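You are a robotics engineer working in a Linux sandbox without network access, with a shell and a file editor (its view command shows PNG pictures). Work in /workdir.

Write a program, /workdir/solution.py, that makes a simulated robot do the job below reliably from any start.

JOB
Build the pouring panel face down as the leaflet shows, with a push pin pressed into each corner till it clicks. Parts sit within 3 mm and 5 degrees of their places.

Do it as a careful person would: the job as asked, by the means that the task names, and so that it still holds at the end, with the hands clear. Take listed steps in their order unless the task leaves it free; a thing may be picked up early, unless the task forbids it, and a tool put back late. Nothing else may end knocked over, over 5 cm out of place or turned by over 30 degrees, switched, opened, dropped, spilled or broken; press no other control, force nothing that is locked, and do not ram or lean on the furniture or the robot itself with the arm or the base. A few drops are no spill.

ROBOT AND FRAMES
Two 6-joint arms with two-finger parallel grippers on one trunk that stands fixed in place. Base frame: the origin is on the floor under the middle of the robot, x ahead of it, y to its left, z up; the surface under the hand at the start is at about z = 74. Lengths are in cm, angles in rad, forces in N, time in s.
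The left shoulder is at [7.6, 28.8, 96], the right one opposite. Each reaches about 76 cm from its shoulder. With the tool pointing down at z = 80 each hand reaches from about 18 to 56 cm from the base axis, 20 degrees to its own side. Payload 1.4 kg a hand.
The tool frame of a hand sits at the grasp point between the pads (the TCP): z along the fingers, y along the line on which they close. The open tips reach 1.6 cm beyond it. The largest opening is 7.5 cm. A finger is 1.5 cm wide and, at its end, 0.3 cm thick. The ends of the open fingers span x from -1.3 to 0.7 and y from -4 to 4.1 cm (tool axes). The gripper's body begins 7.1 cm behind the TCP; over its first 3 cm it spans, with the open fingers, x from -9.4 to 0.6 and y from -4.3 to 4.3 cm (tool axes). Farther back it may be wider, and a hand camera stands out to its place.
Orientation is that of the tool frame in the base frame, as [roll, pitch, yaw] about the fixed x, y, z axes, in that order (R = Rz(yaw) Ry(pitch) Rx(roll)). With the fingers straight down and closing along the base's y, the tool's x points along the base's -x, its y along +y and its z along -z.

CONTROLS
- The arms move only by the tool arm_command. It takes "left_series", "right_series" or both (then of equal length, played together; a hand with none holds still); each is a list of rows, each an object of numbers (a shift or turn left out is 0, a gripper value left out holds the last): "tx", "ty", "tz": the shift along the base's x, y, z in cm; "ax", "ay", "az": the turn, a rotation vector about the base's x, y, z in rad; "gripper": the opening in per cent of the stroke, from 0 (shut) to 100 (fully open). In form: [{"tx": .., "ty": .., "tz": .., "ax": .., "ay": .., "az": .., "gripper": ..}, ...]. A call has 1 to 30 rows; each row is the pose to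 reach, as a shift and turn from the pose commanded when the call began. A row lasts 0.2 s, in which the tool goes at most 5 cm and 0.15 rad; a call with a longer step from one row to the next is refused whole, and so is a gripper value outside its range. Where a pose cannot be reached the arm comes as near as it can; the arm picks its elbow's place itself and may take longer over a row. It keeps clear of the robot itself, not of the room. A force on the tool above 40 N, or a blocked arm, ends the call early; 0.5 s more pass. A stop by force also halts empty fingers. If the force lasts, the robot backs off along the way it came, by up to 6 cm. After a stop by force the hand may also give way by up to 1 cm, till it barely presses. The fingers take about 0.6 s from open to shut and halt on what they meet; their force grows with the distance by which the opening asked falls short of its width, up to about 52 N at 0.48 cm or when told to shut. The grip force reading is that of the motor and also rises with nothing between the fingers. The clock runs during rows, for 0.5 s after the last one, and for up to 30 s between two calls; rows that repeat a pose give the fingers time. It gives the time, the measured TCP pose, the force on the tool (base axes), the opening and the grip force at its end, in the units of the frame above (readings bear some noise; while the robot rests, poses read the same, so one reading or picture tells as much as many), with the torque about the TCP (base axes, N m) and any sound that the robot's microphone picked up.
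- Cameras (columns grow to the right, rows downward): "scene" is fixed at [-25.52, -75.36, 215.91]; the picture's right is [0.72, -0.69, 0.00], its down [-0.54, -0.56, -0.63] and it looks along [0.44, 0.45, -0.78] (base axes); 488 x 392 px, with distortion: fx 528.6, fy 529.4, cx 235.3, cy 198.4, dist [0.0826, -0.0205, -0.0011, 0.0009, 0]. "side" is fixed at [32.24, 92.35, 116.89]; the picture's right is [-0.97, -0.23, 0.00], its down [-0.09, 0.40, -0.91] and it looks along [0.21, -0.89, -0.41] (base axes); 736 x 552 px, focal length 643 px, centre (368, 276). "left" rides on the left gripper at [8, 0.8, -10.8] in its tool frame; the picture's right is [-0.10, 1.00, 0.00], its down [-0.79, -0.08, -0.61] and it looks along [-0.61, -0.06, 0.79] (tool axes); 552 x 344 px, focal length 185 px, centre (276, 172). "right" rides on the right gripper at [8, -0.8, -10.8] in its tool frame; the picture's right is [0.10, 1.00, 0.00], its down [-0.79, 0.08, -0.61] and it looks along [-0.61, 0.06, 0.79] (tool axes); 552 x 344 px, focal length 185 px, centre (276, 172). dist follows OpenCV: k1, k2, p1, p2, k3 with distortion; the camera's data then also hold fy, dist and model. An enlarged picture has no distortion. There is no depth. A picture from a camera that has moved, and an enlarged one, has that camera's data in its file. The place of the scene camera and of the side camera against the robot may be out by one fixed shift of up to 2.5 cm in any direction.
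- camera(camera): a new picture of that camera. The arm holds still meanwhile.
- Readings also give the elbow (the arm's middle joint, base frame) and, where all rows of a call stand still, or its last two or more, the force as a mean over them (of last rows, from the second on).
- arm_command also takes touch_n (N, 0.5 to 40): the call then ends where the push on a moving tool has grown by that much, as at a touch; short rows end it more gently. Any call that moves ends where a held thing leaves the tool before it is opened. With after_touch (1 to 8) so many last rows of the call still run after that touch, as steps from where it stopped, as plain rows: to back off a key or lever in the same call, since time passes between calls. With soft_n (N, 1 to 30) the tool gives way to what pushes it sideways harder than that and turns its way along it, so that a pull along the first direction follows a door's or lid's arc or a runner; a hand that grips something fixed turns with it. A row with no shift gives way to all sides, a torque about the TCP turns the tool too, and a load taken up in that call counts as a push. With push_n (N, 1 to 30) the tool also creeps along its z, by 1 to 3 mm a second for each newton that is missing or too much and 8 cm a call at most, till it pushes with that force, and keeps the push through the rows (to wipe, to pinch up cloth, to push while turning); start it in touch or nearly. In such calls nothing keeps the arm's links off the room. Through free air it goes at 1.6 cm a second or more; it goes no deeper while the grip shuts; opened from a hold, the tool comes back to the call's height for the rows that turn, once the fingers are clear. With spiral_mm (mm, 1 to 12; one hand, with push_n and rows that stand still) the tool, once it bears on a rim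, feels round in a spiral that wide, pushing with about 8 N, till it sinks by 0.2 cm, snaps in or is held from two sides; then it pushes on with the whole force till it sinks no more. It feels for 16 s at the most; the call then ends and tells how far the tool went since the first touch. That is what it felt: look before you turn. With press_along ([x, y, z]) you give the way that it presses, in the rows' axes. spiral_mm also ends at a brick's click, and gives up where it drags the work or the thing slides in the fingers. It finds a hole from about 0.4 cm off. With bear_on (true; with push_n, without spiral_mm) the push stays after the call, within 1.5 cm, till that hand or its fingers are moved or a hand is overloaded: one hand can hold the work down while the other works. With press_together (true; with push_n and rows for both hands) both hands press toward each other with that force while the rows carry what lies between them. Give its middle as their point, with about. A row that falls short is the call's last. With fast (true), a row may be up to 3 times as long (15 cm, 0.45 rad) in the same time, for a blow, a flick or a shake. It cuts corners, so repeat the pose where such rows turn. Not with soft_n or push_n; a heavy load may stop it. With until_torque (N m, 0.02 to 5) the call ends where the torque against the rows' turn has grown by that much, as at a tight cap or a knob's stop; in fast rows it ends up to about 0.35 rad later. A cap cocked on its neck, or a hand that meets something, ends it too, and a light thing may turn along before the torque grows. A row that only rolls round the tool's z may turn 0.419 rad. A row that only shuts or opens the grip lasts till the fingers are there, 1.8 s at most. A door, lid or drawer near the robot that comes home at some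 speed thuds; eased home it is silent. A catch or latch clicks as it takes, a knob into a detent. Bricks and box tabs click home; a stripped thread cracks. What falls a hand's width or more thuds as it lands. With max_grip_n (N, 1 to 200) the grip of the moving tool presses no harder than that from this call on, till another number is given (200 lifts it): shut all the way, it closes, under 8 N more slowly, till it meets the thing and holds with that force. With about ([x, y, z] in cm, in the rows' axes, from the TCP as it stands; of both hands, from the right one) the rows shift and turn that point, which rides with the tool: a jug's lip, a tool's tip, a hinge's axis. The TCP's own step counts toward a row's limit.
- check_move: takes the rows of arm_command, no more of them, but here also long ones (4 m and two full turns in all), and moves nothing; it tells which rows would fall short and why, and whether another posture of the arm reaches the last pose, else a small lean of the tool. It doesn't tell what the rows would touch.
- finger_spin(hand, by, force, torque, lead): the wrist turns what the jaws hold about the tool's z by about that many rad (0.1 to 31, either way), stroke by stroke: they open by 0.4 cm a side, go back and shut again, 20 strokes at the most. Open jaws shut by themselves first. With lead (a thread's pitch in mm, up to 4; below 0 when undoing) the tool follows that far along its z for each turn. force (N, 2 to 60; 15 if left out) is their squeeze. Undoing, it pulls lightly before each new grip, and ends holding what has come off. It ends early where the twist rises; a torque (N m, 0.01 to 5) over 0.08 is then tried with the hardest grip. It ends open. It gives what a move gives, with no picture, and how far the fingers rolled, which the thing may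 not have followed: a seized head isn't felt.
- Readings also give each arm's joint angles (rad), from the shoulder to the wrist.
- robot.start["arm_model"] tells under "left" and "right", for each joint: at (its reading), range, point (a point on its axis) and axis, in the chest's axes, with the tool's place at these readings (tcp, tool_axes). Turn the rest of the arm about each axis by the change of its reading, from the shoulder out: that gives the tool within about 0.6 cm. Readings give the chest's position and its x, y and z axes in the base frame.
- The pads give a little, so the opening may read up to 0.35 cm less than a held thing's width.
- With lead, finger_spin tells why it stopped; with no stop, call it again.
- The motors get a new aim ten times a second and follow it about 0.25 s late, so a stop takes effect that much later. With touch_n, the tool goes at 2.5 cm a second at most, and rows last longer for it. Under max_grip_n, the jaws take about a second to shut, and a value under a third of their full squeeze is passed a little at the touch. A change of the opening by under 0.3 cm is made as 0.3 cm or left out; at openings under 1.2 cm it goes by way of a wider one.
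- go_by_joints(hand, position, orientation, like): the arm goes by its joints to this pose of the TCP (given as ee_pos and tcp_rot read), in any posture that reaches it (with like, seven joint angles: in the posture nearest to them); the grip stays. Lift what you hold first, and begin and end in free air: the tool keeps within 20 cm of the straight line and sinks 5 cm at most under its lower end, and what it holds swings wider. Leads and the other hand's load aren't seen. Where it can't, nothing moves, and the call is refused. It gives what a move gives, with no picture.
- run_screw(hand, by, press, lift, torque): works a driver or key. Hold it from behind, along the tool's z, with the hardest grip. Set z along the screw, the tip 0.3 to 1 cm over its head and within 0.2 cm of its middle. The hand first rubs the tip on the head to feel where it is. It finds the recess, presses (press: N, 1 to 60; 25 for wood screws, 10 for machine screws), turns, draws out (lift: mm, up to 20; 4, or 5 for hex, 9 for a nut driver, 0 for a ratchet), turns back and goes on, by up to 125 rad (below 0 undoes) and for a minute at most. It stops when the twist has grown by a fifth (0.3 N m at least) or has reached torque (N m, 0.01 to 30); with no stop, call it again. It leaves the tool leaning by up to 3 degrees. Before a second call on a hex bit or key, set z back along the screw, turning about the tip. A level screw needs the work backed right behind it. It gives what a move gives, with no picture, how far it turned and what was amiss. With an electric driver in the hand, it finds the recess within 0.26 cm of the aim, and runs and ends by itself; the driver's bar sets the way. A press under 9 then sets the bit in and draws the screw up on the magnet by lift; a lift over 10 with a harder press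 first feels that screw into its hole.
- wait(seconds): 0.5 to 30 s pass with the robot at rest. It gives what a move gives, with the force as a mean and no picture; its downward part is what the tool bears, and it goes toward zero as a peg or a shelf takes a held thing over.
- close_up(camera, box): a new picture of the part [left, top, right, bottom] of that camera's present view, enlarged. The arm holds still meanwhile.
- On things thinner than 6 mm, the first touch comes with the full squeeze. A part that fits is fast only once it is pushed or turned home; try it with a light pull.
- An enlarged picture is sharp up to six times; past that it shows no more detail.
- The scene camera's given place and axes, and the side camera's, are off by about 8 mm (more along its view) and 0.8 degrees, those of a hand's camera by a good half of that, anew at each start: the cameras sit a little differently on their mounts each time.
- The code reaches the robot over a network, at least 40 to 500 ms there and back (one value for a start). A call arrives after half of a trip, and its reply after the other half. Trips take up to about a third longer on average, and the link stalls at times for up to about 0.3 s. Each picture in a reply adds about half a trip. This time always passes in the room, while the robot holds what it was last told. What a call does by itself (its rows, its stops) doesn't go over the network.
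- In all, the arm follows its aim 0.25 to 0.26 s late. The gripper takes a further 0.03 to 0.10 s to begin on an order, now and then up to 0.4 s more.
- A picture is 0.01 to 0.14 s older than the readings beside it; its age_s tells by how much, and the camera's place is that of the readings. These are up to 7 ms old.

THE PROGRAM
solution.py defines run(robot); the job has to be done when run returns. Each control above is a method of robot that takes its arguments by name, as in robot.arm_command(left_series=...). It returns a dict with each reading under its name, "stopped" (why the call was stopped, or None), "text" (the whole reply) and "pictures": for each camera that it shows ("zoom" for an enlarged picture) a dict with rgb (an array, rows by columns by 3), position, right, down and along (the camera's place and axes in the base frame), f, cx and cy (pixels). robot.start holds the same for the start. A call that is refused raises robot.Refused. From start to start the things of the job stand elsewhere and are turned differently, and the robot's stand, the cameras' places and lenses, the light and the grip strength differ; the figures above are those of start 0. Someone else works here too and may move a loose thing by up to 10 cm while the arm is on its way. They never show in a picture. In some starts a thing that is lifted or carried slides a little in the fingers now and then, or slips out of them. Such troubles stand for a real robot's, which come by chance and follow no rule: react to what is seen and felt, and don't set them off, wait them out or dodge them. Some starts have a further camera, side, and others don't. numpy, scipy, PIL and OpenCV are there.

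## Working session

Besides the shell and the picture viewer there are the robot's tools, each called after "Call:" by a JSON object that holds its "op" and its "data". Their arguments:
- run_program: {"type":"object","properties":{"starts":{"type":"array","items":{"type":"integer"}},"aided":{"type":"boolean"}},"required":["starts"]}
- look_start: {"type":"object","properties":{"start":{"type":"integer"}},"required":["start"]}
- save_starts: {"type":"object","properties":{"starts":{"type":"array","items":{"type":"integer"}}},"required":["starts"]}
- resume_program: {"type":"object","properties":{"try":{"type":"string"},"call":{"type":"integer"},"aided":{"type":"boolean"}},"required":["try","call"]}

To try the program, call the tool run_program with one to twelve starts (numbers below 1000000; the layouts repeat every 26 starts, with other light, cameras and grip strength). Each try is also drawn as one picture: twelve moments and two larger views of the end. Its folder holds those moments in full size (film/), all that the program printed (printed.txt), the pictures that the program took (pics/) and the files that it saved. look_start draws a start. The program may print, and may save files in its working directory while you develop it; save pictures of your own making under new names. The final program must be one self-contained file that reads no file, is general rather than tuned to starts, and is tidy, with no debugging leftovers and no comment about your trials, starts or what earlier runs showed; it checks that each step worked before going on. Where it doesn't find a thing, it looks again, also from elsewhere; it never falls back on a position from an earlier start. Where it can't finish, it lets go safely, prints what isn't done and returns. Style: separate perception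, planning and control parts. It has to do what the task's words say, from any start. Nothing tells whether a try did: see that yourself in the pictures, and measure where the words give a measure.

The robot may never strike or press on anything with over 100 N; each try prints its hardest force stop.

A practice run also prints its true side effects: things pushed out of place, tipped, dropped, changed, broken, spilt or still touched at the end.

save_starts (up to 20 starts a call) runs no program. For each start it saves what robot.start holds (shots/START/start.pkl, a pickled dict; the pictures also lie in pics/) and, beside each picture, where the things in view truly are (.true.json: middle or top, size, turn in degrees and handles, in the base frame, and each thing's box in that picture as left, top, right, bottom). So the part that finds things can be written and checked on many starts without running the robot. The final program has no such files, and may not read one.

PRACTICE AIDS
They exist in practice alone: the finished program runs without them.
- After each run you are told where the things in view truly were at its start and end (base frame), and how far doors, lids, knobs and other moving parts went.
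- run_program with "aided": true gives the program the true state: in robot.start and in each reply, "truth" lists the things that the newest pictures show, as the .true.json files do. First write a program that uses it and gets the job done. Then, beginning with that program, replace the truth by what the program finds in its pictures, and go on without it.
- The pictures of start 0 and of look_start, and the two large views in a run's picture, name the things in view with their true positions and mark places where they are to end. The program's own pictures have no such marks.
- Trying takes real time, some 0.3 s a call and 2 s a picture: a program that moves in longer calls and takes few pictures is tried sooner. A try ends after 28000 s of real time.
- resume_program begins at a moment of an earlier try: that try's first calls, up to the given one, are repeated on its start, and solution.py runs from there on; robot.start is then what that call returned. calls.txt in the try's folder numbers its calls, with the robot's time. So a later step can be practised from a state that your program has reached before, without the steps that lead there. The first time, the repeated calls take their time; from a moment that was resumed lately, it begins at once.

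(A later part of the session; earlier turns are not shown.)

```bash
cd /workdir; cat src/g_control.py src/h_survey.py src/i_skills.py src/j_job.py
```

```text
# ================================================================== control

class Hand:
    """Moves one arm and its fingers, and takes pictures with its camera."""

    ROW_KEYS = ('tx', 'ty', 'tz', 'ax', 'ay', 'az')
    TIPS = np.array([(0.1, -1, FINGER_TIP), (0.1, 1, FINGER_TIP)])
    TOUCH = 3.2         # an upward force that the joints' friction does not account for
    LAG_LIMIT = 11.3    # with its aim farther off than this, the arm counts as blocked

    def __init__(self, robot, name):
        self.robot, self.name = robot, name
        self.arm = Arm(name, robot.start)
        self.q = self.aim = self.goal = self.arm.solve(read_pose(robot.start, name))
        self.play = 0.0
        self.gain = 1.0
        self.load = self.gripped = None     # the part in the fingers, and its pose there when it last moved
        self.heard = ''
        self.stopped = False
        self.note(robot.start)
        picture = robot.start['pictures'][name]
        self.lens = dict(picture, rgb=np.zeros_like(picture['rgb']))

    def listen(self, reply):
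        self.heard += str(reply.get('heard') or '')
        return reply

    def note(self, reply):
        q = self.arm.solve(read_pose(reply, self.name))
        self.play = float(np.clip(self.play + (q[0] - self.q[0]) / self.arm.errors[PLAY], -1, 1))
        self.q, self.reply = q, self.listen(reply)
        self.gap = reply[self.name + '_finger_gap']
        self.pose = self.arm.tool(q, self.play)

    def send(self, aims, gap=None, **options):
        """Plays one row for each set of joint angles."""
        for begin in range(0, len(aims), 30):
            chunk = np.array(aims[begin:begin + 30])
            steps = step_between(self.arm.frames(self.aim)[-1], self.arm.frames(chunk)[-1])
            rows = [dict(zip(self.ROW_KEYS, map(float, step))) for step in steps]
            if gap is not None:
                rows[0]['gripper'] = float(np.clip(100 * gap / FULL_GAP, 0, 100))
            self.note(self.robot.arm_command(**{self.name + '_series': rows}, **options))
            self.aim = chunk[-1]
            if self.reply['stopped']:
                self.aim, self.goal, self.stopped = self.q, self.q, True
                raise Trouble(f'the {self.name} arm was stopped: {self.reply["stopped"]}')

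    def follow(self, path, pace=1.0, rest=2, keep_trim=False, **options):
        """Runs along joint angles, easing in and out. The trim is what the aim needs beyond the goal."""
        trim = (self.aim - self.goal) * keep_trim
        corners = np.vstack([self.aim, np.array(path) + trim])
        fine = np.vstack([np.linspace(a, b, 12, endpoint=False) for a, b in zip(corners, corners[1:])] + [corners[-1]])
        poses = self.arm.frames(fine)[-1]
        steps = step_between(poses[:-1], poses[1:])
        effort = np.max([norm(steps[:, :3]) / 4, norm(steps[:, 3:]) / 0.12, np.abs(np.diff(fine, axis=0)).max(1) / 0.12], 0)
        done = np.r_[0, np.cumsum(effort / pace + 1e-9)]
        count = int(done[-1]) + 1 + 2 * (done[-1] > 1.5)
        speed = np.minimum(np.minimum(np.arange(count), np.arange(count)[::-1]) + 1, 3)
        times = np.r_[np.cumsum(speed) / speed.sum(), np.ones(rest)] * done[-1]
        self.goal = np.array(path[-1])
        self.send(np.array([np.interp(times, done, joint) for joint in fine.T]).T, **options)

    def travel(self, path, **options):
        """Follows a path through free air, and makes sure that it has got there."""
        for _ in range(3):
            self.follow(path, **options)
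            if np.abs(self.q - self.goal).max() < 0.035:
                return
            self.aim, path = self.q, path[-1:]
        raise Trouble(f'the {self.name} arm does not get where it should')

    def slide(self, pose, pace=0.4, keep_trim=True, **options):
        """Takes the tool straight to a pose."""
        start = self.arm.tool(self.goal)
        step = step_between(start, pose)
        count = int(max(norm(step[:3]), norm(step[3:]) * 10)) + 1
        poses = np.array([nudged(start, step * (k + 1) / count) for k in range(count)])
        self.follow(self.arm.bounded(self.arm.motors_for(poses)), pace, keep_trim=keep_trim, **options)

    def miss(self, pose, points):
        """Where points of the tool frame are, less where they would be at pose."""
        return carry(self.pose, points) - carry(pose, points)

    def edge_to(self, pose):
        """A short move that also makes up for some of what the joints' friction has held back."""
        error = self.goal - self.q
        error[0] += self.play * self.arm.errors[PLAY]
        old, self.goal = self.goal, self.arm.motors_for(pose)
        self.send([self.aim + self.goal - old + np.clip(0.6 * error, -0.015, 0.015)] * 2)

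    def settle(self, pose, points=TIPS, within=0.08, tries=12, way=-UP):
        """Edges toward a pose till the points are that near their places; along the way down they may be farther."""
        for _ in range(tries):
            miss = self.miss(pose, points)
            if norm(miss + miss[:, 2:] * way).max() < within and np.abs(miss[:, 2]).max() < within + 0.1:
                break
            self.edge_to(pose)

    def plunge(self, turn, pose, points):
        """Lowers points to their height at pose by one joint, while friction keeps the other joints still."""
        depth = self.miss(pose, points)[:, 2].mean()
        self.goal = self.goal + depth * turn
        for _ in range(int(depth / 0.3) + 4):
            self.send([self.aim + 0.3 * turn])
            if self.miss(pose, points)[:, 2].mean() < 0.05:
                break

    def creep(self, pose, points=TIPS):
        """Goes down to a pose in short steps, till something holds the points up; tells how much too high they end."""
        start = self.arm.tool(self.goal)
        way = step_between(start, pose)
        count, done = int(norm(way[:3]) / 0.33) + 1, 1
        for _ in range(count + 6):
            goal = nudged(start, way * done / count)
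            self.edge_to(goal)
            behind = self.miss(goal, points)[:, 2].max() > 0.5
            done += not behind
            if done > count or (behind and self.reply[self.name + '_force'][2] > self.TOUCH):
                break
        return self.miss(pose, points)[:, 2].max()

    def push_down(self, pose, point, most):
        """Presses a point of the tool down with a growing force, till it snaps; tells whether it did."""
        q = self.arm.motors_for(pose)
        lag = self.arm.lag_for(q, -UP, point)
        most = min(most, self.LAG_LIMIT / norm(lag @ self.arm.slope(q, point)))
        self.heard = ''
        for force in np.linspace(0, most, int(most / 4) + 1)[1:]:
            self.follow([q + force * lag], pace=0.3, rest=3)
            DEBUG('log', f'   push {force:.0f} {self.miss(pose, point).round(2)} {self.reply[self.name + "_force"]}')
            if 'snap' in self.heard or self.miss(pose, point)[2] < -1.8:
                break
        self.follow([q], pace=0.4)
        return 'snap' in self.heard

    def relax(self):
        """Stops pressing on whatever is touched."""
        self.follow([self.q], pace=0.3)

    def withdraw(self, by=HOVER):
        self.goal = self.q
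        self.slide(backed(self.pose, by), pace=0.5, keep_trim=False)

    def resync(self):
        """After a stop the robot's aim is not known exactly, so it is set anew, in free air."""
        pose = self.arm.frames(self.q)[-1]
        self.aim = self.goal = self.q
        self.note(self.robot.go_by_joints(
            hand=self.name, position=pose[:3, 3].tolist(), like=np.insert(self.q, 2, 0).tolist(),
            orientation=Rotation.from_matrix(pose[:3, :3]).as_euler('xyz').tolist()))
        self.stopped = False

    def grip(self, gap):
        self.send([self.aim] * 4, gap=gap)

    def hold(self, part):
        self.load = part
        part.ride_on(self)
        self.gripped = part.local

    def release(self, gap):
        part, self.load = self.load, None
        part.ride_on(None)
        self.grip(gap)

    def camera(self):
        mount = self.arm.mount()
        return Camera(self.pose @ mount, [(hand_shape(round(self.gap + 0.1, 1), self.arm.side), inverse(mount))])

    def in_view(self, camera):
        return camera.bodies() + [self.load] * (self.load is not None)

    def look(self, points=None, camera=None, margin=1.0):
        """A picture; with points, enlarged to the part of the view that holds them and a margin."""
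        camera = camera or self.camera()
        if points is None:
            return View(self.listen(self.robot.camera(camera=self.name))['pictures'][self.name], camera, self.gain)
        whole = View(self.lens, camera)
        pixels, depth = whole.project(np.atleast_2d(points))
        pixels = np.clip(pixels, 0, whole.size)
        low, high = pixels.min(0), pixels.max(0)
        share = np.clip(((high - low + 2 * margin * whole.focal / max(depth.min(), 8)) / whole.size).max(), 1 / 6, 1)
        corner = np.clip((low + high - share * whole.size) / 2, 0, (1 - share) * whole.size)
        box = [int(v) for v in (*corner, *(corner + share * whole.size))]
        return View(self.listen(self.robot.close_up(camera=self.name, box=box))['pictures']['zoom'], camera, self.gain)


class Robot:
    """Both hands at one scene; while one works, the other waits at the side."""

    def __init__(self, robot, scene):
        self.scene = scene
        self.hands = [Hand(robot, name) for name in ('right', 'left')]
        self.lookouts = {hand: Lookouts(hand) for hand in self.hands}
        self.out = list(self.hands)

    def park(self, keep=None):
        for hand in [hand for hand in self.out if hand is not keep]:
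            side = hand.arm.side
            self.go(hand, hand.arm.solve(tool_pose((24, -52 * side, 100), -0.9 * side)))
            self.out.remove(hand)

    def use(self, hand):
        self.park(keep=hand)
        self.out = [hand]

    def go(self, hand, q, gap=None):
        path = route(self.scene, hand, q, gap)
        if path is None:
            raise Trouble(f'the {hand.name} hand has no clear way')
        hand.travel(path, gap=gap)

    def visit(self, hand, merit):
        """Takes the hand to its best lookout."""
        self.use(hand)
        index, path = self.lookouts[hand].best(self.scene, merit)
        hand.travel(path)
        return index


class Survey:
    """Finds the panel, calibrates both arms on it, and finds the other things."""

    SIGHTINGS = 10
    LOOKS = 24

    def __init__(self, robot):
        self.robot, self.scene = robot, robot.scene

    def overview(self, hand, middle):
        """A high view of the table around a place, which also gives the camera's colour cast."""
        lookouts = self.robot.lookouts[hand]
        x, y = grid(np.linspace(-15, 15, 7), np.linspace(-24, 24, 7))
        high = hand.arm.tool(lookouts.q)[:, 2, 3] > 94
        self.robot.visit(hand, high * lookouts.sight(np.c_[x + middle[0], y + middle[1], 0 * x + PANEL_Z]).sum(1))
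        view = hand.look()
        colour = Chart(view, TABLE_Z).table_colour()
        hand.gain = view.gain = np.float32(view.gain * TABLE_GREY / colour)
        return view

    def find_panel(self, hand):
        for middle in ((45, 8), (38, -6), (45, 22), (55, 0)):
            chart = Chart(self.overview(hand, middle), PANEL_Z)
            for _, x, y, yaw in chart.peaks(PANEL, [])[:2]:
                panel = Body(PANEL, flat_pose(x, y, PANEL_Z, yaw))
                if self.sight(hand, Calibration(hand.arm, panel, anchored=False), [panel]):
                    return panel
        raise Trouble('the panel is not to be seen')

    def sight(self, hand, calibration, things):
        """Measures where the camera is against the panel, and learns from it."""
        panel, doubt = calibration.panel, calibration.doubt(hand.q) + spread(0.15, 0.005)
        slack = float(np.clip(2 * np.sqrt(np.trace(doubt[:3, :3]) + 400 * np.trace(doubt[3:, 3:])), 0.8, 5))
        view = hand.look(panel.corners(), margin=slack)
        fit = align([view], things, {view.camera: doubt}, slack, [panel])
        share, count = fit.support()
        DEBUG('sight', view, [panel], things, share, count, slack)
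        if share > 0.4 and count > 60:
            calibration.add(hand.q, hand.play, view.camera.pose, fit.doubt(view.camera))
        return share > 0.4 and count > 60

    def calibrate(self, hand, anchored):
        panel = self.scene.panel
        calibration = Calibration(hand.arm, panel, anchored)
        lookouts = self.robot.lookouts[hand]
        marks = carry(panel.pose, np.c_[np.vstack([DOWELS, (DOWELS + np.roll(DOWELS, 1, 0)) / 2]), np.ones(8)])
        fresh = (lookouts.sight(marks) > 0.15).sum(1) >= 7
        for _ in range(2 * self.SIGHTINGS):
            self.sight(hand, calibration, self.scene.things)
            if len(calibration.sightings) == self.SIGHTINGS:
                return
            news = np.linalg.slogdet(np.eye(6) + calibration.doubt(lookouts.q) @ np.linalg.inv(spread(0.1, 0.004)))[1]
            fresh &= np.abs(lookouts.q - hand.q).max(1) > 0.25
            self.robot.visit(hand, news * fresh)
        raise Trouble(f'the {hand.name} camera does not make out the panel')

    def find_leaflet(self):
        x, y = grid((22, 30), np.linspace(-28, 28, 9))
        foot = self.scene.panel.pose[:3, 3] + np.c_[x, y, 0 * x]
        merits = {hand: self.robot.lookouts[hand].sight(foot).sum(1) for hand in self.robot.hands}
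        for hand in np.repeat(self.robot.hands[::-1], 3):
            self.robot.visit(hand, merits[hand])
            leaflet = find_leaflet(hand.look(), self.scene)
            if leaflet:
                return leaflet
            merits[hand] *= np.abs(self.robot.lookouts[hand].q - hand.q).max(1) > 0.5
        return None

    def search(self, counts, near=None):
        """Looks around, first near a place if one is given, till the scene holds so many things of each shape."""
        scene, robot = self.scene, self.robot
        x, y = grid(np.arange(20, 84, 4.0), np.arange(-56, 57, 4.0) + scene.panel.pose[1, 3])
        cells = np.c_[x, y, np.full(len(x), TABLE_Z + 1)]

        def around(place, reach):
            return np.exp(-0.5 * (norm(cells[:, :2] - place[:2]) / reach) ** 2)

        need = around(scene.panel.middle + (3, 0, 0), 45) * (scene.level(cells) < TABLE_Z + 4) * (x > scene.panel.middle[0] - 23)
        need *= 1 if near is None else 0.02 + around(near, 8)
        sights = {hand: robot.lookouts[hand].sight(cells) for hand in robot.hands}
        for turn in range(self.LOOKS):
            if all(len(scene.parts(shape)) >= count for shape, count in counts.items() if shape in PARTS or turn < 10):
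                return True
            merits = {hand: sights[hand] @ need * (1 if hand in robot.out else 0.6) for hand in robot.hands}
            hand = max(merits, key=lambda hand: merits[hand].max())
            index = robot.visit(hand, merits[hand])
            total = need.sum()
            need *= 1 - 0.9 * sights[hand][index]
< truncated lines 312-342 >
Heights = collections.namedtuple('Heights', 'entry on rest')
HEIGHTS = {LONG_BAR: Heights(DOWEL_HEIGHT, 1.2, 0.0), SHORT_BAR: Heights(DOWEL_HEIGHT - BAR_HEIGHT / 2, 0.8, 0.0),
           BLOCK: Heights(BLOCK_PLATE, 0.38, 0.0), PIN: Heights(NEEDLE, 1.06, 0.85)}
PANEL_DOUBT = spread(0.3, 0.012, 0.15, 0.004)


def mating_points(shape):
    """The points of a part that have to meet the dowels."""
    if shape is PIN:
        return np.array([[0, 0, -NEEDLE]])
    return np.array([middle for middle, *_ in shape.rings[1::2]])


class Worker:
    """The things that a hand can do with a part; each raises Trouble where it doesn't come off."""

    def __init__(self, robot, planner):
        self.robot, self.scene, self.planner = robot, robot.scene, planner

    def hover(self, hand, tool, gap=None):
        self.robot.use(hand)
        self.robot.go(hand, hand.arm.motors_for(backed(tool, HOVER)), gap)

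    def lose(self, part):
        self.scene.things.remove(part)
        self.scene.last_seen[part.shape] = part.middle
        raise Trouble(f'a {part.shape.name} is not where it was')

    def confirm(self, hand, part, turns=(0,)):
        """Measures a lying part anew, trying it also turned by these angles."""
        middle = make_pose(at=part.middle)
        groups = [[Body(part.shape, middle @ make_pose(rot_z((turn + more) * DEG)) @ inverse(middle) @ part.pose)
                   for more in ((-16, -8, 0, 8, 16) if part.shape is PIN and len(turns) > 1 else (0,))] for turn in turns]
        view = hand.look(part.corners(), margin=1.5)
        body, score = best_match(view, self.scene.without(part), groups, 1.2)
        DEBUG('log', f'  confirm {score:.2f} moved {step_between(part.pose, body.pose).round(2)}')
        if score < LIKELY - 0.1:
            self.lose(part)
        part.pose = body.pose

    def fit_load(self, hand, views, free):
        """Fits the held part as it was gripped, and as if it had slid in the pads' plane; keeps what fits better."""
        part, pads = hand.load, hand.pose @ make_pose(at=UP)
        fitted = [part] + self.scene.assembly() * bool(free)
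        before, results = {thing: thing.pose for thing in free}, []
        firm = ((0.25, 0.15, 0.25), (0.1, 0.05, 0.1)) if part.shape is PIN else ((0.15, 0.15, 0.1), (0.006, 0.001, 0.015))
        for (shifts, turns), slack, bonus in ((firm, 0.8, 0.1), (((0.6, 0.15, 0.6), (0.04, 0.25, 0.04)), 2.0, 0.0)):
            part.local = hand.gripped
            for thing, pose in before.items():
                thing.pose = pose
            fit = align(views, self.scene.things, free | {part: spread_in(pads, shifts, turns, part.pose)}, slack, fitted)
            results.append((fit.support(part)[0] + bonus, not bonus, fit, {thing: thing.pose for thing in fit.things}))
        _, slid, fit, poses = max(results, key=lambda result: result[0])
        for thing, pose in poses.items():
            thing.pose = pose
        DEBUG('view', views[0], fitted, self.scene.things, f'load {fit.support(part)[0]:.2f} {fit.support()[0]:.2f}')
        DEBUG('log', f'  load {results[0][0] - 0.1:.2f}/{results[1][0]:.2f} all {fit.support()[0]:.2f} gap {hand.gap} slip {step_between(hand.gripped, part.local).round(2)} ' + ''.join(f'panel {step_between(p, t.pose)[:3].round(2)}' for t, p in before.items()))
        if fit.support(part)[0] < 0.35:
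            part.local = hand.gripped
            raise Trouble(f'the {part.shape.name} is not to be seen in the fingers')
        if slid:
            hand.gripped = part.local

    def check_load(self, hand):
        self.fit_load(hand, [hand.look(hand.load.corners(), margin=2.0)], {})

    def pick(self, move):
        hand, part = move.hand, move.part
        grasp = inverse(part.pose) @ move.take
        self.hover(hand, move.take, move.grasp.opening)
        self.confirm(hand, part, {PIN: (0, 180), BLOCK: (0, 90, 180, 270)}.get(part.shape, (0,)))
        change = step_between(move.take, part.pose @ grasp)
        if norm(change[:3]) > 1.0 or norm(change[3:]) > 0.15:
            return
        hand.slide(backed(part.pose @ grasp, 2.6))
        self.confirm(hand, part)
        take = part.pose @ grasp
        hand.slide(backed(take, 2.2))
        hand.settle(backed(take, 2.2), within=0.25)
        if hand.creep(take) > 0.6:
            raise Trouble(f'the fingers do not get down to the {part.shape.name}')
        hand.settle(take, within=0.15, tries=3)
        hand.grip(0)
        DEBUG('log', f'  grip {hand.gap} miss {hand.miss(take, hand.TIPS)[0].round(2)}')
        if not -0.7 < hand.gap - WIDTHS[part.shape] < 0.5:
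            hand.grip(move.grasp.opening)
            raise Trouble(f'the fingers have not got the {part.shape.name}')
        squared = Body(part.shape, take @ inverse(move.grasp.pose))
        part.pose = shifted(squared.pose, (part.middle - squared.middle) * UP + hand.miss(take, UP) @ take[:3, 1] * take[:3, 1])
        hand.hold(part)
        hand.withdraw()
        self.check_load(hand)
        hand.gripped = part.local

    def lay_down(self, move):
        hand, part = move.hand, move.part
        self.hover(hand, move.put @ inverse(part.local))
        self.check_load(hand)
        tool = move.put @ inverse(part.local)
        hand.slide(backed(tool, 1.0))
        hand.creep(tool)
        hand.relax()
        hand.release(move.grasp.opening)
        hand.withdraw()
        part.pose = move.put

    def seat_views(self, hand, part, seat, wide):
        """A close picture of a part and its nearer dowel and, if wide, one of the whole panel."""
        panel, marks = self.scene.panel, mating_points(part.shape)
        mark = marks[norm(carry(part.pose, marks) - hand.camera().pose[:3, 3]).argmin()]
        small = part.shape in (PIN, BLOCK)
        near = carry(part.pose, mark), carry(panel.pose @ seat, mark), part.corners() if small else hand.pose[:3, 3]
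        view = hand.look(np.vstack(near), margin=2.0)
        return [view, hand.look(panel.corners(), view.camera)] if wide or not small else [view]

    def offset(self, part, seat):
        """How far a part's mating points and its middle are from their places."""
        points = np.vstack([mating_points(part.shape), np.mean(part.shape.bounds, 0)])
        return carry(inverse(self.scene.panel.pose) @ part.pose, points) - carry(seat, points)

    def mount(self, move):
        """Lines a part up over its dowels by eye and lowers it; a block is first let down inside its corner."""
        hand, part, seat, panel = move.hand, move.part, move.seat, self.scene.panel
        entry, on, rest = HEIGHTS[part.shape]
        inward = -np.sign(seat[:3, 3]) * (1, 1, 0) * (part.shape is BLOCK)
        above = BLOCK_HEIGHT if part.shape is BLOCK else entry + 0.7

        def at(height, aside=0.0):
            return panel.pose @ shifted(seat, height * UP + aside) @ inverse(part.local), carry(part.local, marks)

        def sight(wide=False):
            self.fit_load(hand, self.seat_views(hand, part, seat, wide), {panel: PANEL_DOUBT})

        def goes_on(aside):
            for _ in range(3):
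                if self.offset(part, seat)[:-1, 2].min() > entry + 0.03:
                    return False
                hand.creep(*at(rest - 0.2, aside))
                DEBUG('log', f'  down {self.offset(part, seat)[:-1].round(2).tolist()}')
                sight()
                off = self.offset(part, seat)[:-1]
                DEBUG('log', f'  seen {off.round(2).tolist()}')
                if norm(off[:, :2]).max() > 0.25 or off[:, 2].max() < on:
                    return norm(off[:, :2]).max() <= 0.25
            return False

        marks = mating_points(part.shape)
        self.hover(hand, at(0)[0])
        sight(wide=True)
        for attempt in range(5):
            aside = 0.1 * rot_z(2.4 * attempt)[0] * (attempt > 1)
            hand.slide(at(above, 0.3 * inward)[0])
            hand.settle(*at(above, 0.3 * inward), within=0.2, tries=3)
            sight()
            turn, way = hand.arm.steepest(*at(entry))
            lead = (0.3 * UP + 0.3 * way) @ panel.pose[:3, :3] * (part.shape is not BLOCK)
            hand.creep(*at(entry + 0.3, aside - lead + 0.3 * inward))
            hand.settle(*at(entry + 0.3, aside - lead - 0.03 * inward), way=way)
            DEBUG('log', f'  entry {(self.offset(part, seat)[:-1] + lead).round(2).tolist()} joint {np.abs(turn).argmax()} way {way.round(2)}')
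            hand.plunge(turn, *at(entry - 0.3))
            DEBUG('log', f'  plunged {self.offset(part, seat)[:-1].round(2).tolist()}')
            if goes_on(aside):
                break
            hand.relax()
        else:
            raise Trouble(f'the {part.shape.name} does not go on its dowel')
        hand.relax()
        hand.release(move.grasp.opening)
        hand.withdraw()
        self.inspect(hand, part, seat, rest)

    def inspect(self, hand, part, seat, height):
        """Checks that a part sits at about that height above its seat, and measures it; else finds how it lies."""
        panel, things = self.scene.panel, self.scene.things
        part.ride_on(panel)
        part.local = raised(seat, height)
        views = self.seat_views(hand, part, seat, wide=False)
        tip = part.pose @ make_pose(at=-NEEDLE * UP)
        doubt = spread_in(tip, (0.04, 0.04, 0.3), (0.08, 0.08, 0.01), part.pose) if part.shape is PIN else lying(0.1, 0.01)
        fit = align(views, things, {panel: PANEL_DOUBT, part: doubt}, 0.8, self.scene.assembly())
        off = self.offset(part, seat)[:-1]
        DEBUG('view', views[0], self.scene.assembly(), things, f'inspect {fit.support(part)[0]:.2f} {fit.support()[0]:.2f}')
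        DEBUG('log', f'  inspect {fit.support(part)[0]:.2f} all {fit.support()[0]:.2f} off {off.round(2).tolist()} tilt {part.local[:2, 2].round(2)}')
        if fit.support(part)[0] > 0.5 and norm(off[:, :2]).max() < 0.22:
            part.local = raised(seat, height)
            return off[:, 2].max()
        part.ride_on(None)
        if align(views, things, {part: spread(0.5, 0.1)}, 1.5).support()[0] < 0.5:
            self.lose(part)
        raise Trouble(f'a {part.shape.name} does not sit right')

    def press(self, pin):
        """Takes a standing pin by its head from above and pushes it home; between pushes it is left to right itself."""
        panel, rest = self.scene.panel, HEIGHTS[PIN].rest
        seat = raised(pin.local, -rest)
        hand, tool = self.planner.press_pose(pin, self.robot.out[-1])
        grasp = inverse(pin.pose) @ tool
        DEBUG('log', f'  {hand.name} q {hand.arm.motors_for(tool).round(2)} lean {np.degrees(angle_between(tool[:3, 2], -UP)):.0f}')
        self.hover(hand, tool, 4.0)
        self.inspect(hand, pin, seat, rest)
        home = panel.pose @ seat @ grasp
        hand.slide(raised(home, rest + 2.8))
        hand.settle(raised(home, rest + 2.8), within=0.2)
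        if hand.creep(raised(home, rest)) > 0.6:
            raise Trouble('the fingers do not get down to the pin')
        for attempt in range(5):
            aside = 0.15 * rot_z(2.1 * attempt)[0] * (attempt > 1)
            hand.settle(shifted(home, aside + UP * (0.6 if attempt else rest)), np.array([PRESS_POINT]))
            hand.grip(0)
            DEBUG('log', f'  grip {hand.gap} {hand.miss(home, PRESS_POINT).round(2)}')
            if abs(hand.gap - WIDTHS[PIN]) > 0.4:
                hand.grip(4.0)
                raise Trouble('the fingers have not got the pin to press it')
            snapped = hand.push_down(shifted(home, aside), PRESS_POINT, PRESS_FORCE if attempt else 8.0)
            hand.grip(4.0)
            if snapped:
                break
        hand.withdraw()
        if self.inspect(hand, pin, seat, 0.0 if snapped else rest) > 0.2 and not snapped:
            raise Trouble('a pin does not click')
        pin.local = seat


# ====================================================================== job

class Job:
    """Works through the leaflet; each step is chosen by how things then stand."""

    STEPS = 40     # for each kind of part

    def __init__(self, robot):
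        self.scene = Scene()
        self.robot = Robot(robot, self.scene)
        self.survey = Survey(self.robot)
        self.planner = Planner(self.scene, self.robot.hands)
        self.worker = Worker(self.robot, self.planner)

    def standing_pins(self):
        return [pin for pin in self.scene.parts(PIN) if pin.base is self.scene.panel and pin.local[2, 3] > DOWEL_HEIGHT + 0.1]

    def left_to_do(self, shape):
        return len(free_seats(self.scene, shape)) + len(self.standing_pins()) * (shape is PIN)

    def step(self, shape):
        scene, worker = self.scene, self.worker
        panel = scene.panel
        panel.pose = flat_pose(*panel.pose[:2, 3], PANEL_Z, yaw_of(panel.pose))
        held = [hand.load for hand in self.robot.hands if hand.load]
        if self.standing_pins() and not held:
            DEBUG('log', 'press')
            return worker.press(self.standing_pins()[0])
        if len(scene.parts(shape)) < PARTS[shape] and not held:
            self.survey.search({shape: PARTS[shape]}, scene.last_seen.get(shape))
        move = self.planner.next_move(held or scene.loose(shape), free_seats(scene, shape))
        if move is None:
            raise Trouble(f'there is no way for a {shape.name}')
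        DEBUG('log', f'{"pick" if not held else "lay" if move.seat is None else "mount"} {shape.name} {move.hand.name} cost {move.cost:.1f} from {move.part.middle.round()} to {move.put[:3, 3].round()} relay {move.seat is None} q {move.hand.arm.motors_for(move.put @ move.grasp.pose).round(2)}')
        if not held:
            self.planner.failures[move.hand, move.grasp] += 0.5
            worker.pick(move)
            self.planner.failures[move.hand, move.grasp] -= 0.5
        elif move.seat is None:
            worker.lay_down(move)
        else:
            worker.mount(move)

    def recover(self):
        """Notes a part that has left the fingers, and takes the hands clear."""
        for hand in self.robot.out:
            part = hand.load
            if part and hand.gap < WIDTHS[part.shape] - 1:
                hand.release(FULL_GAP)
                self.scene.things.remove(part)
                self.scene.last_seen[part.shape] = part.middle
            if self.scene.clearance(carry(hand.pose, outline(hand)), hand.load) < 1.0:
                hand.withdraw()
            if hand.stopped:
                hand.resync()

    def build(self):
        for shape in PARTS:
            for _ in range(self.STEPS):
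                if not self.left_to_do(shape):
                    break
                DEBUG('step', self)
                try:
                    self.step(shape)
                except Trouble as trouble:
                    DEBUG('log', f'TROUBLE {trouble}')
                    self.recover()
            else:
                return


def run(robot):
    job = Job(robot)
    job.survey.begin()
    job.build()
    job.robot.park()
```

```bash
cd /workdir; cat src/c_fit.py src/d_find.py
```

```text
# =============================================================== perception

def soft(value, low, high):
    return np.clip((value - low) / (high - low), 0, 1)


def colour_kinds(rgb):
    """How well each colour suits each material, from 0 to 1."""
    r, g, b = rgb[..., 0], rgb[..., 1], rgb[..., 2]
    total = r + g + b + 20
    green = soft((g - r) / total, 0.015, 0.06) * soft((g - b) / total, -0.02, 0.01)
    blue = soft((b - r) / total, 0.08, 0.18) * soft((b - g) / total, 0.02, 0.08)
    warm = soft((r - b) / total, 0.05, 0.13) * (1 - green)
    glare = soft(np.minimum(r, g), 200, 240)
    grey = (1 - np.maximum(np.maximum(green, blue), warm)) * (1 - glare)
    wood = np.maximum(warm, glare)
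    dark = 1 - soft(total, 70, 140)
    kinds = np.ones(rgb.shape[:-1] + (10,), np.float32)
    kinds[..., TABLE] = 0.25 + 0.75 * np.maximum(grey, dark)
    kinds[..., MAT] = 0.05 + 0.95 * np.maximum(green, 0.6 * dark)
    kinds[..., WOOD] = kinds[..., DOWEL] = kinds[..., CHERRY] = 0.03 + 0.97 * wood
    kinds[..., BLUE] = 0.03 + 0.97 * np.maximum(blue, 0.3 * glare)
    return kinds


class Camera:
    """Where a picture was taken from; riders are (shape, pose in the camera's frame)."""

    def __init__(self, pose, riders=()):
        self.pose = pose
        self.riders = list(riders)

    def bodies(self):
        return [Body(shape, self.pose @ pose) for shape, pose in self.riders]


def picture_pose(picture):
    rot = Rotation.from_matrix(np.c_[picture['right'], picture['down'], picture['along']]).as_matrix()
    return make_pose(rot, picture['position'])


class View:
    """One picture without distortion; several may share a camera."""

    def __init__(self, picture, camera, gain=1.0):
        self.camera = camera
        self.focal = picture['f']
        self.centre = np.array([picture['cx'], picture['cy']]) - 0.5
        self.image = cv2.GaussianBlur(np.float32(picture['rgb']), (0, 0), 0.7)
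        self.gain = np.float32(gain)
        self.size = np.array(self.image.shape[1::-1])

    def shrunk(self, times):
        rgb = cv2.resize(self.image, None, fx=1 / times, fy=1 / times, interpolation=cv2.INTER_AREA)
        cx, cy = (self.centre + 0.5) / times
        return View(dict(rgb=rgb, f=self.focal / times, cx=cx, cy=cy), self.camera, self.gain)

    def project(self, points):
        local = carry(inverse(self.camera.pose), points)
        depth = local[..., 2]
        return local[..., :2] / np.maximum(depth, 0.1)[..., None] * self.focal + self.centre, depth

    def rays(self, pixels):
        flat = (np.asarray(pixels, float) - self.centre) / self.focal
        return np.concatenate([flat, np.ones(flat.shape[:-1] + (1,))], -1) @ self.camera.pose[:3, :3].T

    def on_level(self, pixels, height):
        rays, eye = self.rays(pixels), self.camera.pose[:3, 3]
        return eye + rays * ((height - eye[2]) / np.minimum(rays[..., 2], -1e-3))[..., None]

    def inside(self, pixels, margin=0):
        return np.all((pixels >= margin) & (pixels <= self.size - 1 - margin), axis=-1)

    def colours(self, pixels):
        """The colours at pixels, an array of rows by columns by 2, with the camera's cast taken out."""
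        rgb = cv2.remap(self.image, np.float32(pixels), None, cv2.INTER_LINEAR, borderMode=cv2.BORDER_REPLICATE)
        return rgb * self.gain

    def cover(self, bodies):
        """The part of the picture that the bodies take up."""
        mask = np.zeros(self.size[::-1], np.uint8)
        for body in bodies:
            for corners in body.shape.corners:
                local = carry(inverse(self.camera.pose) @ body.pose, corners)
                front, behind = local[local[:, 2] >= 1, None], local[None, local[:, 2] < 1]
                cuts = front + (behind - front) * (front[..., 2:] - 1) / (front[..., 2:] - behind[..., 2:])
                local = np.vstack([front[:, 0], cuts.reshape(-1, 3)])
                if len(local):
                    pixels = local[:, :2] / local[:, 2:] * self.focal + self.centre
                    cv2.fillConvexPoly(mask, cv2.convexHull(np.int32(np.clip(pixels, -3e4, 3e4).round())), 1)
        return mask


class Matches:
    """The visible edge points of some bodies in one view, with the picture's edges near each."""

    CHOICES = 4

    def __init__(self, view, fitted, scene, reach, step=5.0):
        self.view = view
        eye = view.camera.pose[:3, 3]
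        points, tangents, holes, owner = [], [], [], []
        for index, body in enumerate(fitted):
            local_eye = carry(inverse(body.pose), eye)
            p, t, h = body.shape.edge_points(local_eye, step * max(norm(local_eye), 8) / view.focal)
            points.append(carry(body.pose, p))
            tangents.append(t @ body.pose[:3, :3].T)
            holes.append(h)
            owner.append(np.full(len(p), index))
        points, tangents, holes, owner = map(np.concatenate, (points, tangents, holes, owner))
        pixels, depth = view.project(points)
        along = view.project(points + 0.01 * tangents)[0] - pixels
        keep = np.flatnonzero((depth > 2) & view.inside(pixels, 4) & (norm(along) > 0.002 * view.focal / depth))
        scene = list(scene) + view.camera.bodies()
        keep = keep[cast_all(scene, eye, points[keep] - eye, shrink=0.02)[0] > 0.998]
        along = unit(along[keep])
        across = np.c_[-along[:, 1], along[:, 0]]
        offset = np.maximum(1.2, 0.04 * view.focal / depth[keep])[:, None] * across
        (far0, side0, face0), (far1, side1, face1) = (
            cast_all(scene, eye, view.rays(pixels[keep] + sign * offset)) for sign in (-1, 1))
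        seam = (side0 == side1) & (((face0 * face1).sum(1) > 0.95) | (side0 == BLUE)) & ~holes[keep]
        apart = np.abs(np.minimum(far0, 500) - np.minimum(far1, 500)) > 0.6
        good = (side0 != HAND) & (side1 != HAND) & (apart | ~seam)
        self.sides = np.c_[side0, side1][good]
        keep = keep[good]
        self.points, self.pixels, self.owner, self.holes = points[keep], pixels[keep], owner[keep], holes[keep]
        self.sides[self.holes] = HOLE
        self.across = across[good]
        self.trust = np.where(seam[good], 0.3, 1.0)
        local = carry(inverse(view.camera.pose), self.points)
        slope = np.c_[self.across, -(self.across * local[:, :2]).sum(1) / local[:, 2]]
        self.gradient = view.focal / local[:, 2:] * slope @ view.camera.pose[:3, :3].T
        self.offsets = self.weights = np.zeros((0, self.CHOICES))
        if len(keep):
            self.search(int(np.ceil(reach)) + 3, along[good])

    def search(self, reach, along):
        steps = np.arange(-reach, reach + 1)
        line = self.pixels[:, None] + steps[:, None] * self.across[:, None]
        strips = [self.view.colours(line + k * along[:, None]) for k in (-1.5, 0, 1.5)]
        rgb = sum(strips) / 3
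        slope = np.zeros_like(rgb)
        slope[:, 1:-1] = (rgb[:, 2:] - rgb[:, :-2]) / 2
        steep, change = norm(slope), norm(slope / np.sqrt(rgb + 8)) / 2
        skew = norm(np.sqrt(strips[2] + 8) - np.sqrt(strips[0] + 8)) / 3
        kinds = colour_kinds(rgb)
        rows = np.arange(len(rgb))
        suits = np.zeros_like(change)
        suits[:, 2:-2] = kinds[rows, :-4, self.sides[:, 0]] * kinds[rows, 4:, self.sides[:, 1]]
        before, after = np.roll(steep, 1, 1), np.roll(steep, -1, 1)
        peak = (steep > before) & (steep >= after) & self.view.inside(line, 1)
        weight = peak * suits * change ** 2 / (change ** 2 + 0.25 ** 2) * soft(change - skew, 0, 0.6 * change + 1e-6)
        weight *= soft(change, 0.05, 0.12)
        fine = steps + 0.5 * (before - after) / np.minimum(before - 2 * steep + after, -1e-6)
        best = np.argsort(-weight, axis=1)[:, :self.CHOICES]
        self.offsets = np.clip(np.take_along_axis(fine, best, 1), -reach, reach)
        self.weights = np.take_along_axis(weight, best, 1)

    def pull(self, pose, mask=True):
        """How the edge points move across their edges, in pixels, with a step of pose."""
        rows = np.c_[self.gradient, np.cross(self.points - pose[:3, 3], self.gradient)]
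        return rows * np.broadcast_to(mask, len(rows))[:, None]


def spread(shift, turn, lift=None, tilt=None):
    """A pose's covariance: sideways shift, turn about z, and shift along z and tilt where they differ."""
    lift, tilt = shift if lift is None else lift, turn if tilt is None else tilt
    return np.diag(np.square([shift, shift, lift, tilt, tilt, turn]))


def lying(shift, turn):
    return spread(shift, turn, 0.003, 0.0003)


def spread_in(frame, shifts, turns, pose):
    """The covariance of a pose that may shift along and turn about the axes of another frame."""
    axes = frame[:3, :3]
    slope = np.block([[axes, np.cross(axes.T, pose[:3, 3] - frame[:3, 3]).T], [0 * axes, axes]]) * np.r_[shifts, turns]
    return slope @ slope.T


class Fit:
    """Moves cameras and bodies till the bodies' edges lie on those in the pictures.

    free maps each camera or body that may move to the covariance of its present pose.
    """

    PIXEL_NOISE = 1.0
    CLUTTER = 0.12

    def __init__(self, views, fitted, scene, free, reach, guesses=0):
        self.views, self.fitted, self.scene = views, list(fitted), scene
        self.things = list(free)
        self.prior = np.zeros((6 * len(free),) * 2)
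        for k, thing in enumerate(self.things):
            self.prior[6 * k:6 * k + 6, 6 * k:6 * k + 6] = np.linalg.inv(free[thing])
        self.moved = np.zeros(len(self.prior))
        while True:
            last = reach <= 3
            self.measure(reach, 5.0 if reach < 8 else 8.0)
            step = self.solve(reach, guesses)
            for k, thing in enumerate(self.things):
                thing.pose = nudged(thing.pose, step[6 * k:6 * k + 6])
            self.moved += step
            if last:
                break
            reach, guesses = max(3, reach / 2.5), 0
        miss = self.offsets - (self.rows @ step)[:, None]
        self.agree = (soft(self.weights, 0.05, 0.4) * np.exp(-0.5 * (miss / 0.9) ** 2)).max(1, initial=0)
        self.covariance = np.linalg.inv(self.information)

    def measure(self, reach, step):
        self.matches = [Matches(view, self.fitted, self.scene, reach, step) for view in self.views]
        blocks = []
        for match in self.matches:
            row = []
            for thing in self.things:
                if isinstance(thing, Camera):
                    row.append(-match.pull(thing.pose, thing is match.view.camera))
                else:
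                    moves = np.array([thing in (body, body.base) for body in self.fitted])
                    row.append(match.pull(thing.pose, moves[match.owner]))
            blocks.append(np.hstack(row))
        self.rows = np.vstack(blocks)
        for name in ('offsets', 'weights', 'trust', 'owner', 'holes'):
            setattr(self, name, np.concatenate([getattr(match, name) for match in self.matches]))

    def likeness(self, step, blur):
        miss = self.offsets - (self.rows @ step)[:, None]
        return self.weights * np.exp(-0.5 * (miss / blur) ** 2)

    def merit(self, step, blur):
        total = self.moved + step
        return self.trust @ np.log(self.CLUTTER + self.likeness(step, blur).sum(1)) - total @ self.prior @ total

    def descend(self, step, blur):
        while True:
            blur = max(blur, 0.6)
            for _ in range(2):
                like = self.likeness(step, blur)
                like *= (self.trust / (self.CLUTTER + like.sum(1)))[:, None] / max(blur, self.PIXEL_NOISE) ** 2
                self.information = self.prior + self.rows.T @ (self.rows * like.sum(1)[:, None])
                step = np.linalg.solve(self.information,
                                       self.rows.T @ (like * self.offsets).sum(1) - self.prior @ self.moved)
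            if blur <= 0.6:
                return step
            blur /= 1.35

    def solve(self, reach, guesses):
        still = np.zeros(len(self.prior))
        found = [self.descend(still, blur) for blur in (reach / 2, reach / 6)]
        if guesses and len(self.rows):
            draws = np.random.default_rng(0).multivariate_normal(still, np.linalg.inv(self.prior), guesses)
            found += self.descend_from(draws, reach / 6, 6)
            found += self.descend_from(self.slides(self.best_of(found), reach), max(reach / 20, 1), 3)
        return self.best_of(found)

    def descend_from(self, steps, blur, count):
        return [self.descend(step, blur) for step in sorted(steps, key=lambda step: -self.merit(step, blur))[:count]]

    def best_of(self, steps):
        return self.descend(max(steps, key=lambda step: self.merit(step, 0.9)), 0.6)

    def slides(self, step, reach):
        """Steps either way from step, along the direction that the edges matched so far leave most open."""
        way = eigh(self.rows.T @ self.rows, self.information)[1][:, -1]
        return step + np.outer(np.linspace(-reach, reach, 41), way / max(np.abs(self.rows @ way).max(), 1e-6))

    def support(self, body=None):
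        """The share of a body's visible edge that the pictures show, and how many points that is."""
        mine = self.trust * (True if body is None else self.owner == self.fitted.index(body))
        return float(mine @ self.agree / max(mine.sum(), 1)), float(mine @ self.agree)

    def doubt(self, thing):
        k = 6 * self.things.index(thing)
        return self.covariance[k:k + 6, k:k + 6]


def align(views, scene, free, slack, fitted=None):
    """A fit that looks for edges up to slack cm from where they are expected."""
    bodies = fitted or list(free)
    reaches = [max(slack * view.focal / max(norm(view.camera.pose[:3, 3] - body.middle), 12) for body in bodies)
               for view in views]
    if max(reaches) > 50:
        small = [view.shrunk(reach / 30) if reach > 30 else view for view, reach in zip(views, reaches)]
        Fit(small, bodies, scene, free, 30, guesses=80)
        return Fit(views, bodies, scene, free, 7.5)
    return Fit(views, bodies, scene, free, max(*reaches, 6), guesses=80)


CELL = 0.3
TABLE_GREY = 90     # the brightness to which pictures of the table are brought
LIKELY = 0.62


def level_pose(shape, x, y, level, yaw):
    """A thing lying at rest."""
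    return lying_pin(x, y, level, yaw) if shape is PIN else flat_pose(x, y, level, yaw)


def whiteness(rgb):
    return soft(rgb.min(-1), 1.3 * TABLE_GREY, 1.6 * TABLE_GREY) * soft(np.ptp(rgb, axis=-1) / (rgb.max(-1) + 1), 0.3, 0.2)


def colour_of(shape, rgb):
    """How well each colour suits a shape."""
    suits = colour_kinds(rgb)[..., BLUE if shape is PIN else WOOD]
    return np.maximum(suits, whiteness(rgb)) if shape is LEAFLET else suits


def look_alikes(shape, things):
    """The things against which a shape does not stand out."""
    return [thing for thing in things if thing.shape is LEAFLET
            or (thing.shape is not MAT_SHAPE and (thing.shape is PIN) == (shape is PIN))]


@functools.lru_cache(maxsize=None)
def stencils(shape):
    """For a range of turns: the shape's footprint less a band around it; of the leaflet, only the front foot."""
    turns = {PIN: range(0, 180, 45), BLOCK: range(0, 90, 10), LEAFLET: range(-36, 37, 3)}.get(shape, range(-90, 90, 4))
    corners = carry(level_pose(shape, 0, 0, 0, 0), np.vstack([c for c in shape.corners if np.ptp(c[:, 0]) > 0.3]))
    back = 2.4 if shape is LEAFLET else np.inf
    corners[:, 0] = np.minimum(corners[:, 0], back)
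    found = []
    for yaw in np.array(turns) * DEG:
        outline = (corners @ rot_z(yaw).T)[:, 1::-1] / CELL
        half = np.ceil(np.abs(outline).max(0) + 2.2 / CELL).astype(int)
        inside = np.zeros(2 * half[::-1] + 1, np.uint8)
        cv2.fillConvexPoly(inside, cv2.convexHull(np.int32((outline + half) * 8)), 1, shift=3)
        away = cv2.distanceTransform(1 - inside, cv2.DIST_L2, 3) * CELL
        x, y = (np.indices(inside.shape) - half[::-1, None, None]) * CELL
        core = cv2.erode(inside, np.ones((3, 3)))
        band = (away > 0.6) & (away < 1.9) & (x * np.cos(yaw) + y * np.sin(yaw) < back)
        found.append((yaw, np.float32(core / core.sum() - band / band.sum())))
    return found


class Chart:
    """A picture redrawn as a map, as if all that it shows lay at one level."""

    def __init__(self, view, level):
        self.view = view
        xs, ys = np.arange(12, 92, CELL), np.arange(-65, 80, CELL)
        self.places = np.stack(np.meshgrid(xs, ys, [level], indexing='ij'), -1)[:, :, 0]
        self.pixels, depth = view.project(self.places)
        steep = angle_between(view.camera.pose[:3, 3] - self.places, UP) < 66 * DEG
        self.shown = view.inside(self.pixels, 2) & (depth > 2) & steep
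        self.rgb = view.colours(self.pixels)

    def seen(self, hiding):
        mask = cv2.dilate(self.view.cover(self.view.camera.bodies() + hiding), np.ones((3, 3)))
        return self.shown & (cv2.remap(mask, np.float32(self.pixels), None, cv2.INTER_NEAREST) == 0)

    def table_colour(self):
        """The table is the commonest of the dull colours below the camera."""
        rgb = self.rgb[self.seen([]) & (self.places[..., 0] > 25)]
        vivid = np.ptp(rgb, axis=1) / (rgb.sum(1) + 20)
        return np.median(rgb[vivid < np.quantile(vivid, 0.4)], axis=0)

    def peaks(self, shape, hiding, least=0.52):
        """The places where the map looks like the shape, best first: (score, x, y, yaw)."""
        suits = np.float32(np.where(self.seen(hiding), colour_of(shape, self.rgb), 0.35))
        rows, columns = np.nonzero(suits > 0.6)
        if not len(rows):
            return []
        window = tuple(slice(max(k.min() - 20, 0), k.max() + 20) for k in (rows, columns))
        scores = np.array([cv2.filter2D(suits[window], -1, stencil) for _, stencil in stencils(shape)])
        best = scores.max(0)
        found = []
        for row, column in np.argwhere((best > least) & (best == cv2.dilate(best, np.ones((15, 15))))):
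            yaw = stencils(shape)[scores[:, row, column].argmax()][0]
            found.append((best[row, column], *self.places[window][row, column, :2], yaw))
        return sorted(found, reverse=True)


def overlay(view, bodies, things, slack):
    """Shifts each body on its level to where its outline best covers its colour; tells how well each does."""
    small = view.shrunk(3)
    hidden = small.cover(view.camera.bodies() + look_alikes(bodies[0].shape, things))
    suits = np.where(hidden, np.float32(0.5), colour_of(bodies[0].shape, small.image * small.gain))
    scores = []
    for body in bodies:
        pixel, depth = small.project(body.middle)
        scale = small.focal / max(depth, 8)
        inside = small.cover([body])
        band = cv2.dilate(inside, np.ones((2 * int(0.3 * scale) + 3,) * 2)) - inside
        pad = int(slack * scale) + 1
        stencil = np.float32(inside / max(inside.sum(), 1) - band / max(band.sum(), 1))
        score = cv2.matchTemplate(np.pad(suits, pad, constant_values=0.5), stencil, cv2.TM_CCORR)
        _, best, _, shift = cv2.minMaxLoc(score)
        body.pose = shifted(body.pose, small.on_level(pixel + shift - pad, body.middle[2]) - body.middle)
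        scores.append(best)
    return np.array(scores)


def likeness(fit, body):
    """How well a fitted body explains the pictures, scaled to the contrast of its edges; holes count for a third."""
    share, count = fit.support(body)
    holes = fit.holes & (fit.owner == fit.fitted.index(body))
    share = share if holes.sum() < 6 else (2 * share + fit.agree[holes].mean()) / 3
    return share * soft(count, 10, 30) * {PIN: 1.2, BLOCK: 1.2, RACK: 0.82}.get(body.shape, 1)


def guesses_at(shape, x, y, level, yaw):
    """Groups of near guesses at a thing whose footprint is known, one group for each way that it may face."""
    if shape is PIN:
        turns = np.arange(0, 360, 15).reshape(4, 6)
    else:
        turns = np.add.outer((0, 90, 180, 270), (-6, 0, 6)) if shape is BLOCK else [(-2, 0, 2)]
    return [[Body(shape, level_pose(shape, x, y, level, yaw + turn * DEG)) for turn in group] for group in turns]


def best_match(view, things, groups, slack):
    """Of groups of guesses at a thing that lies at rest, the likest one, fitted, and its likeness."""
    best, scores = [], []
    for group in groups:
        body = group[0]
        if len(group) > 1:
            overlay(view, group, things, slack)
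            body = group[overlay(view, group, things, 0.6).argmax()]
        doubt = spread(0.25, 0.15, 0.12, 0.1) if body.shape is PIN else spread(0.5, 0.05, 0.12, 0.006)
        best.append(body)
        scores.append(likeness(align([view], things + [body], {body: doubt}, 0.5 if body.shape in (PIN, BLOCK) else 1.8), body))
    DEBUG('match', view, [best[np.argmax(scores)]], things, [(b.shape.name, s) for b, s in zip(best, scores)])
    body = best[np.argmax(scores)]
    if body.shape is PIN:
        body.pose = rolled(body.pose, np.cross(UP, body.pose[:3, 2]))
    return body, max(scores)


def unhidden(view, body, things):
    """The share of a body that is in the picture with nothing before it."""
    points, eye = carry(body.pose, body.shape.skin[::4]), view.camera.pose[:3, 3]
    pixels, depth = view.project(points)
    others = view.camera.bodies() + [thing for thing in things if thing is not body]
    return np.mean(view.inside(pixels) & (depth > 2) & (cast_all(others, eye, points - eye)[0] > 0.93))


def scan(hand, scene, shapes):
    """Adds the things of these shapes that the hand now sees to the scene; gives places that want another look."""
    level = TABLE_Z + 1.2
    chart = Chart(hand.look(), level)
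    eye = chart.view.camera.pose[:3, 3]
    leads = sorted(((*peak, shape) for shape in shapes for peak in chart.peaks(shape, look_alikes(shape, scene.things))),
                   key=lambda lead: -lead[0])
    unsure = []
    while leads:
        promise, x, y, yaw, shape = leads[0]
        first = Body(shape, level_pose(shape, x, y, TABLE_Z, yaw))
        rivals = [lead for lead in leads if (lead[4] is PIN) == (shape is PIN)
                  and first.clearance(np.array([[*lead[1:3], level]]), 1.0) < 1.0]
        leads = [lead for lead in leads if lead not in rivals]
        if unhidden(chart.view, first, scene.things) < 0.8:
            unsure += [first] if promise > 0.62 else []
            continue
        groups = []
        for _, x, y, yaw, shape in {lead[4]: lead for lead in reversed(rivals)}.values():
            spots = eye + np.outer(np.linspace(0.8, 1.01, 40), [x, y, level] - eye)
            floor = scene.level(spots, hand.load)
            k = np.argmax(spots[:, 2] < floor + 1.25)
            groups += guesses_at(shape, *spots[k, :2], floor[k], yaw)
        view = hand.look(np.vstack([group[0].corners() for group in groups]), margin=1.5)
        body, score = best_match(view, scene.things, groups, 1.5 if first.shape in (PIN, BLOCK) else 4.0)
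        apart = all(thing.clearance(body.middle[None], 1.0) > 0.3 for thing in scene.things)
        if score > LIKELY and apart and unhidden(view, body, scene.things) > 0.93:
            scene.things.append(body)
        elif promise > 0.7 or score > 0.5:
            unsure.append(first)
    return unsure


def find_leaflet(view, scene):
    """Finds the leaflet's front foot, then slides the leaflet along it till its sides fit."""
    for _, x, y, yaw in Chart(view, TABLE_Z).peaks(LEAFLET, [scene.panel], 0.6)[:4]:
        guesses = [Body(LEAFLET, flat_pose(x, y, TABLE_Z, yaw) @ flat_pose(0, along, 0)) for along in range(-14, 15, 2)]
        fits = [align([view], scene.things + [body], {body: lying(1.0, 0.03)}, 1.5).support() for body in guesses]
        (share, _), leaflet = max(zip(fits, guesses), key=lambda pair: pair[0][0] * pair[0][1])
        board = view.cover([leaflet]) > view.cover(view.camera.bodies())
        DEBUG('match', view, [leaflet], scene.things, [('le', share), ('w', whiteness(view.image * view.gain)[board].mean())])
        if share > 0.6 and whiteness(view.image * view.gain)[board].mean() > 0.22:
            return leaflet
    return None
```

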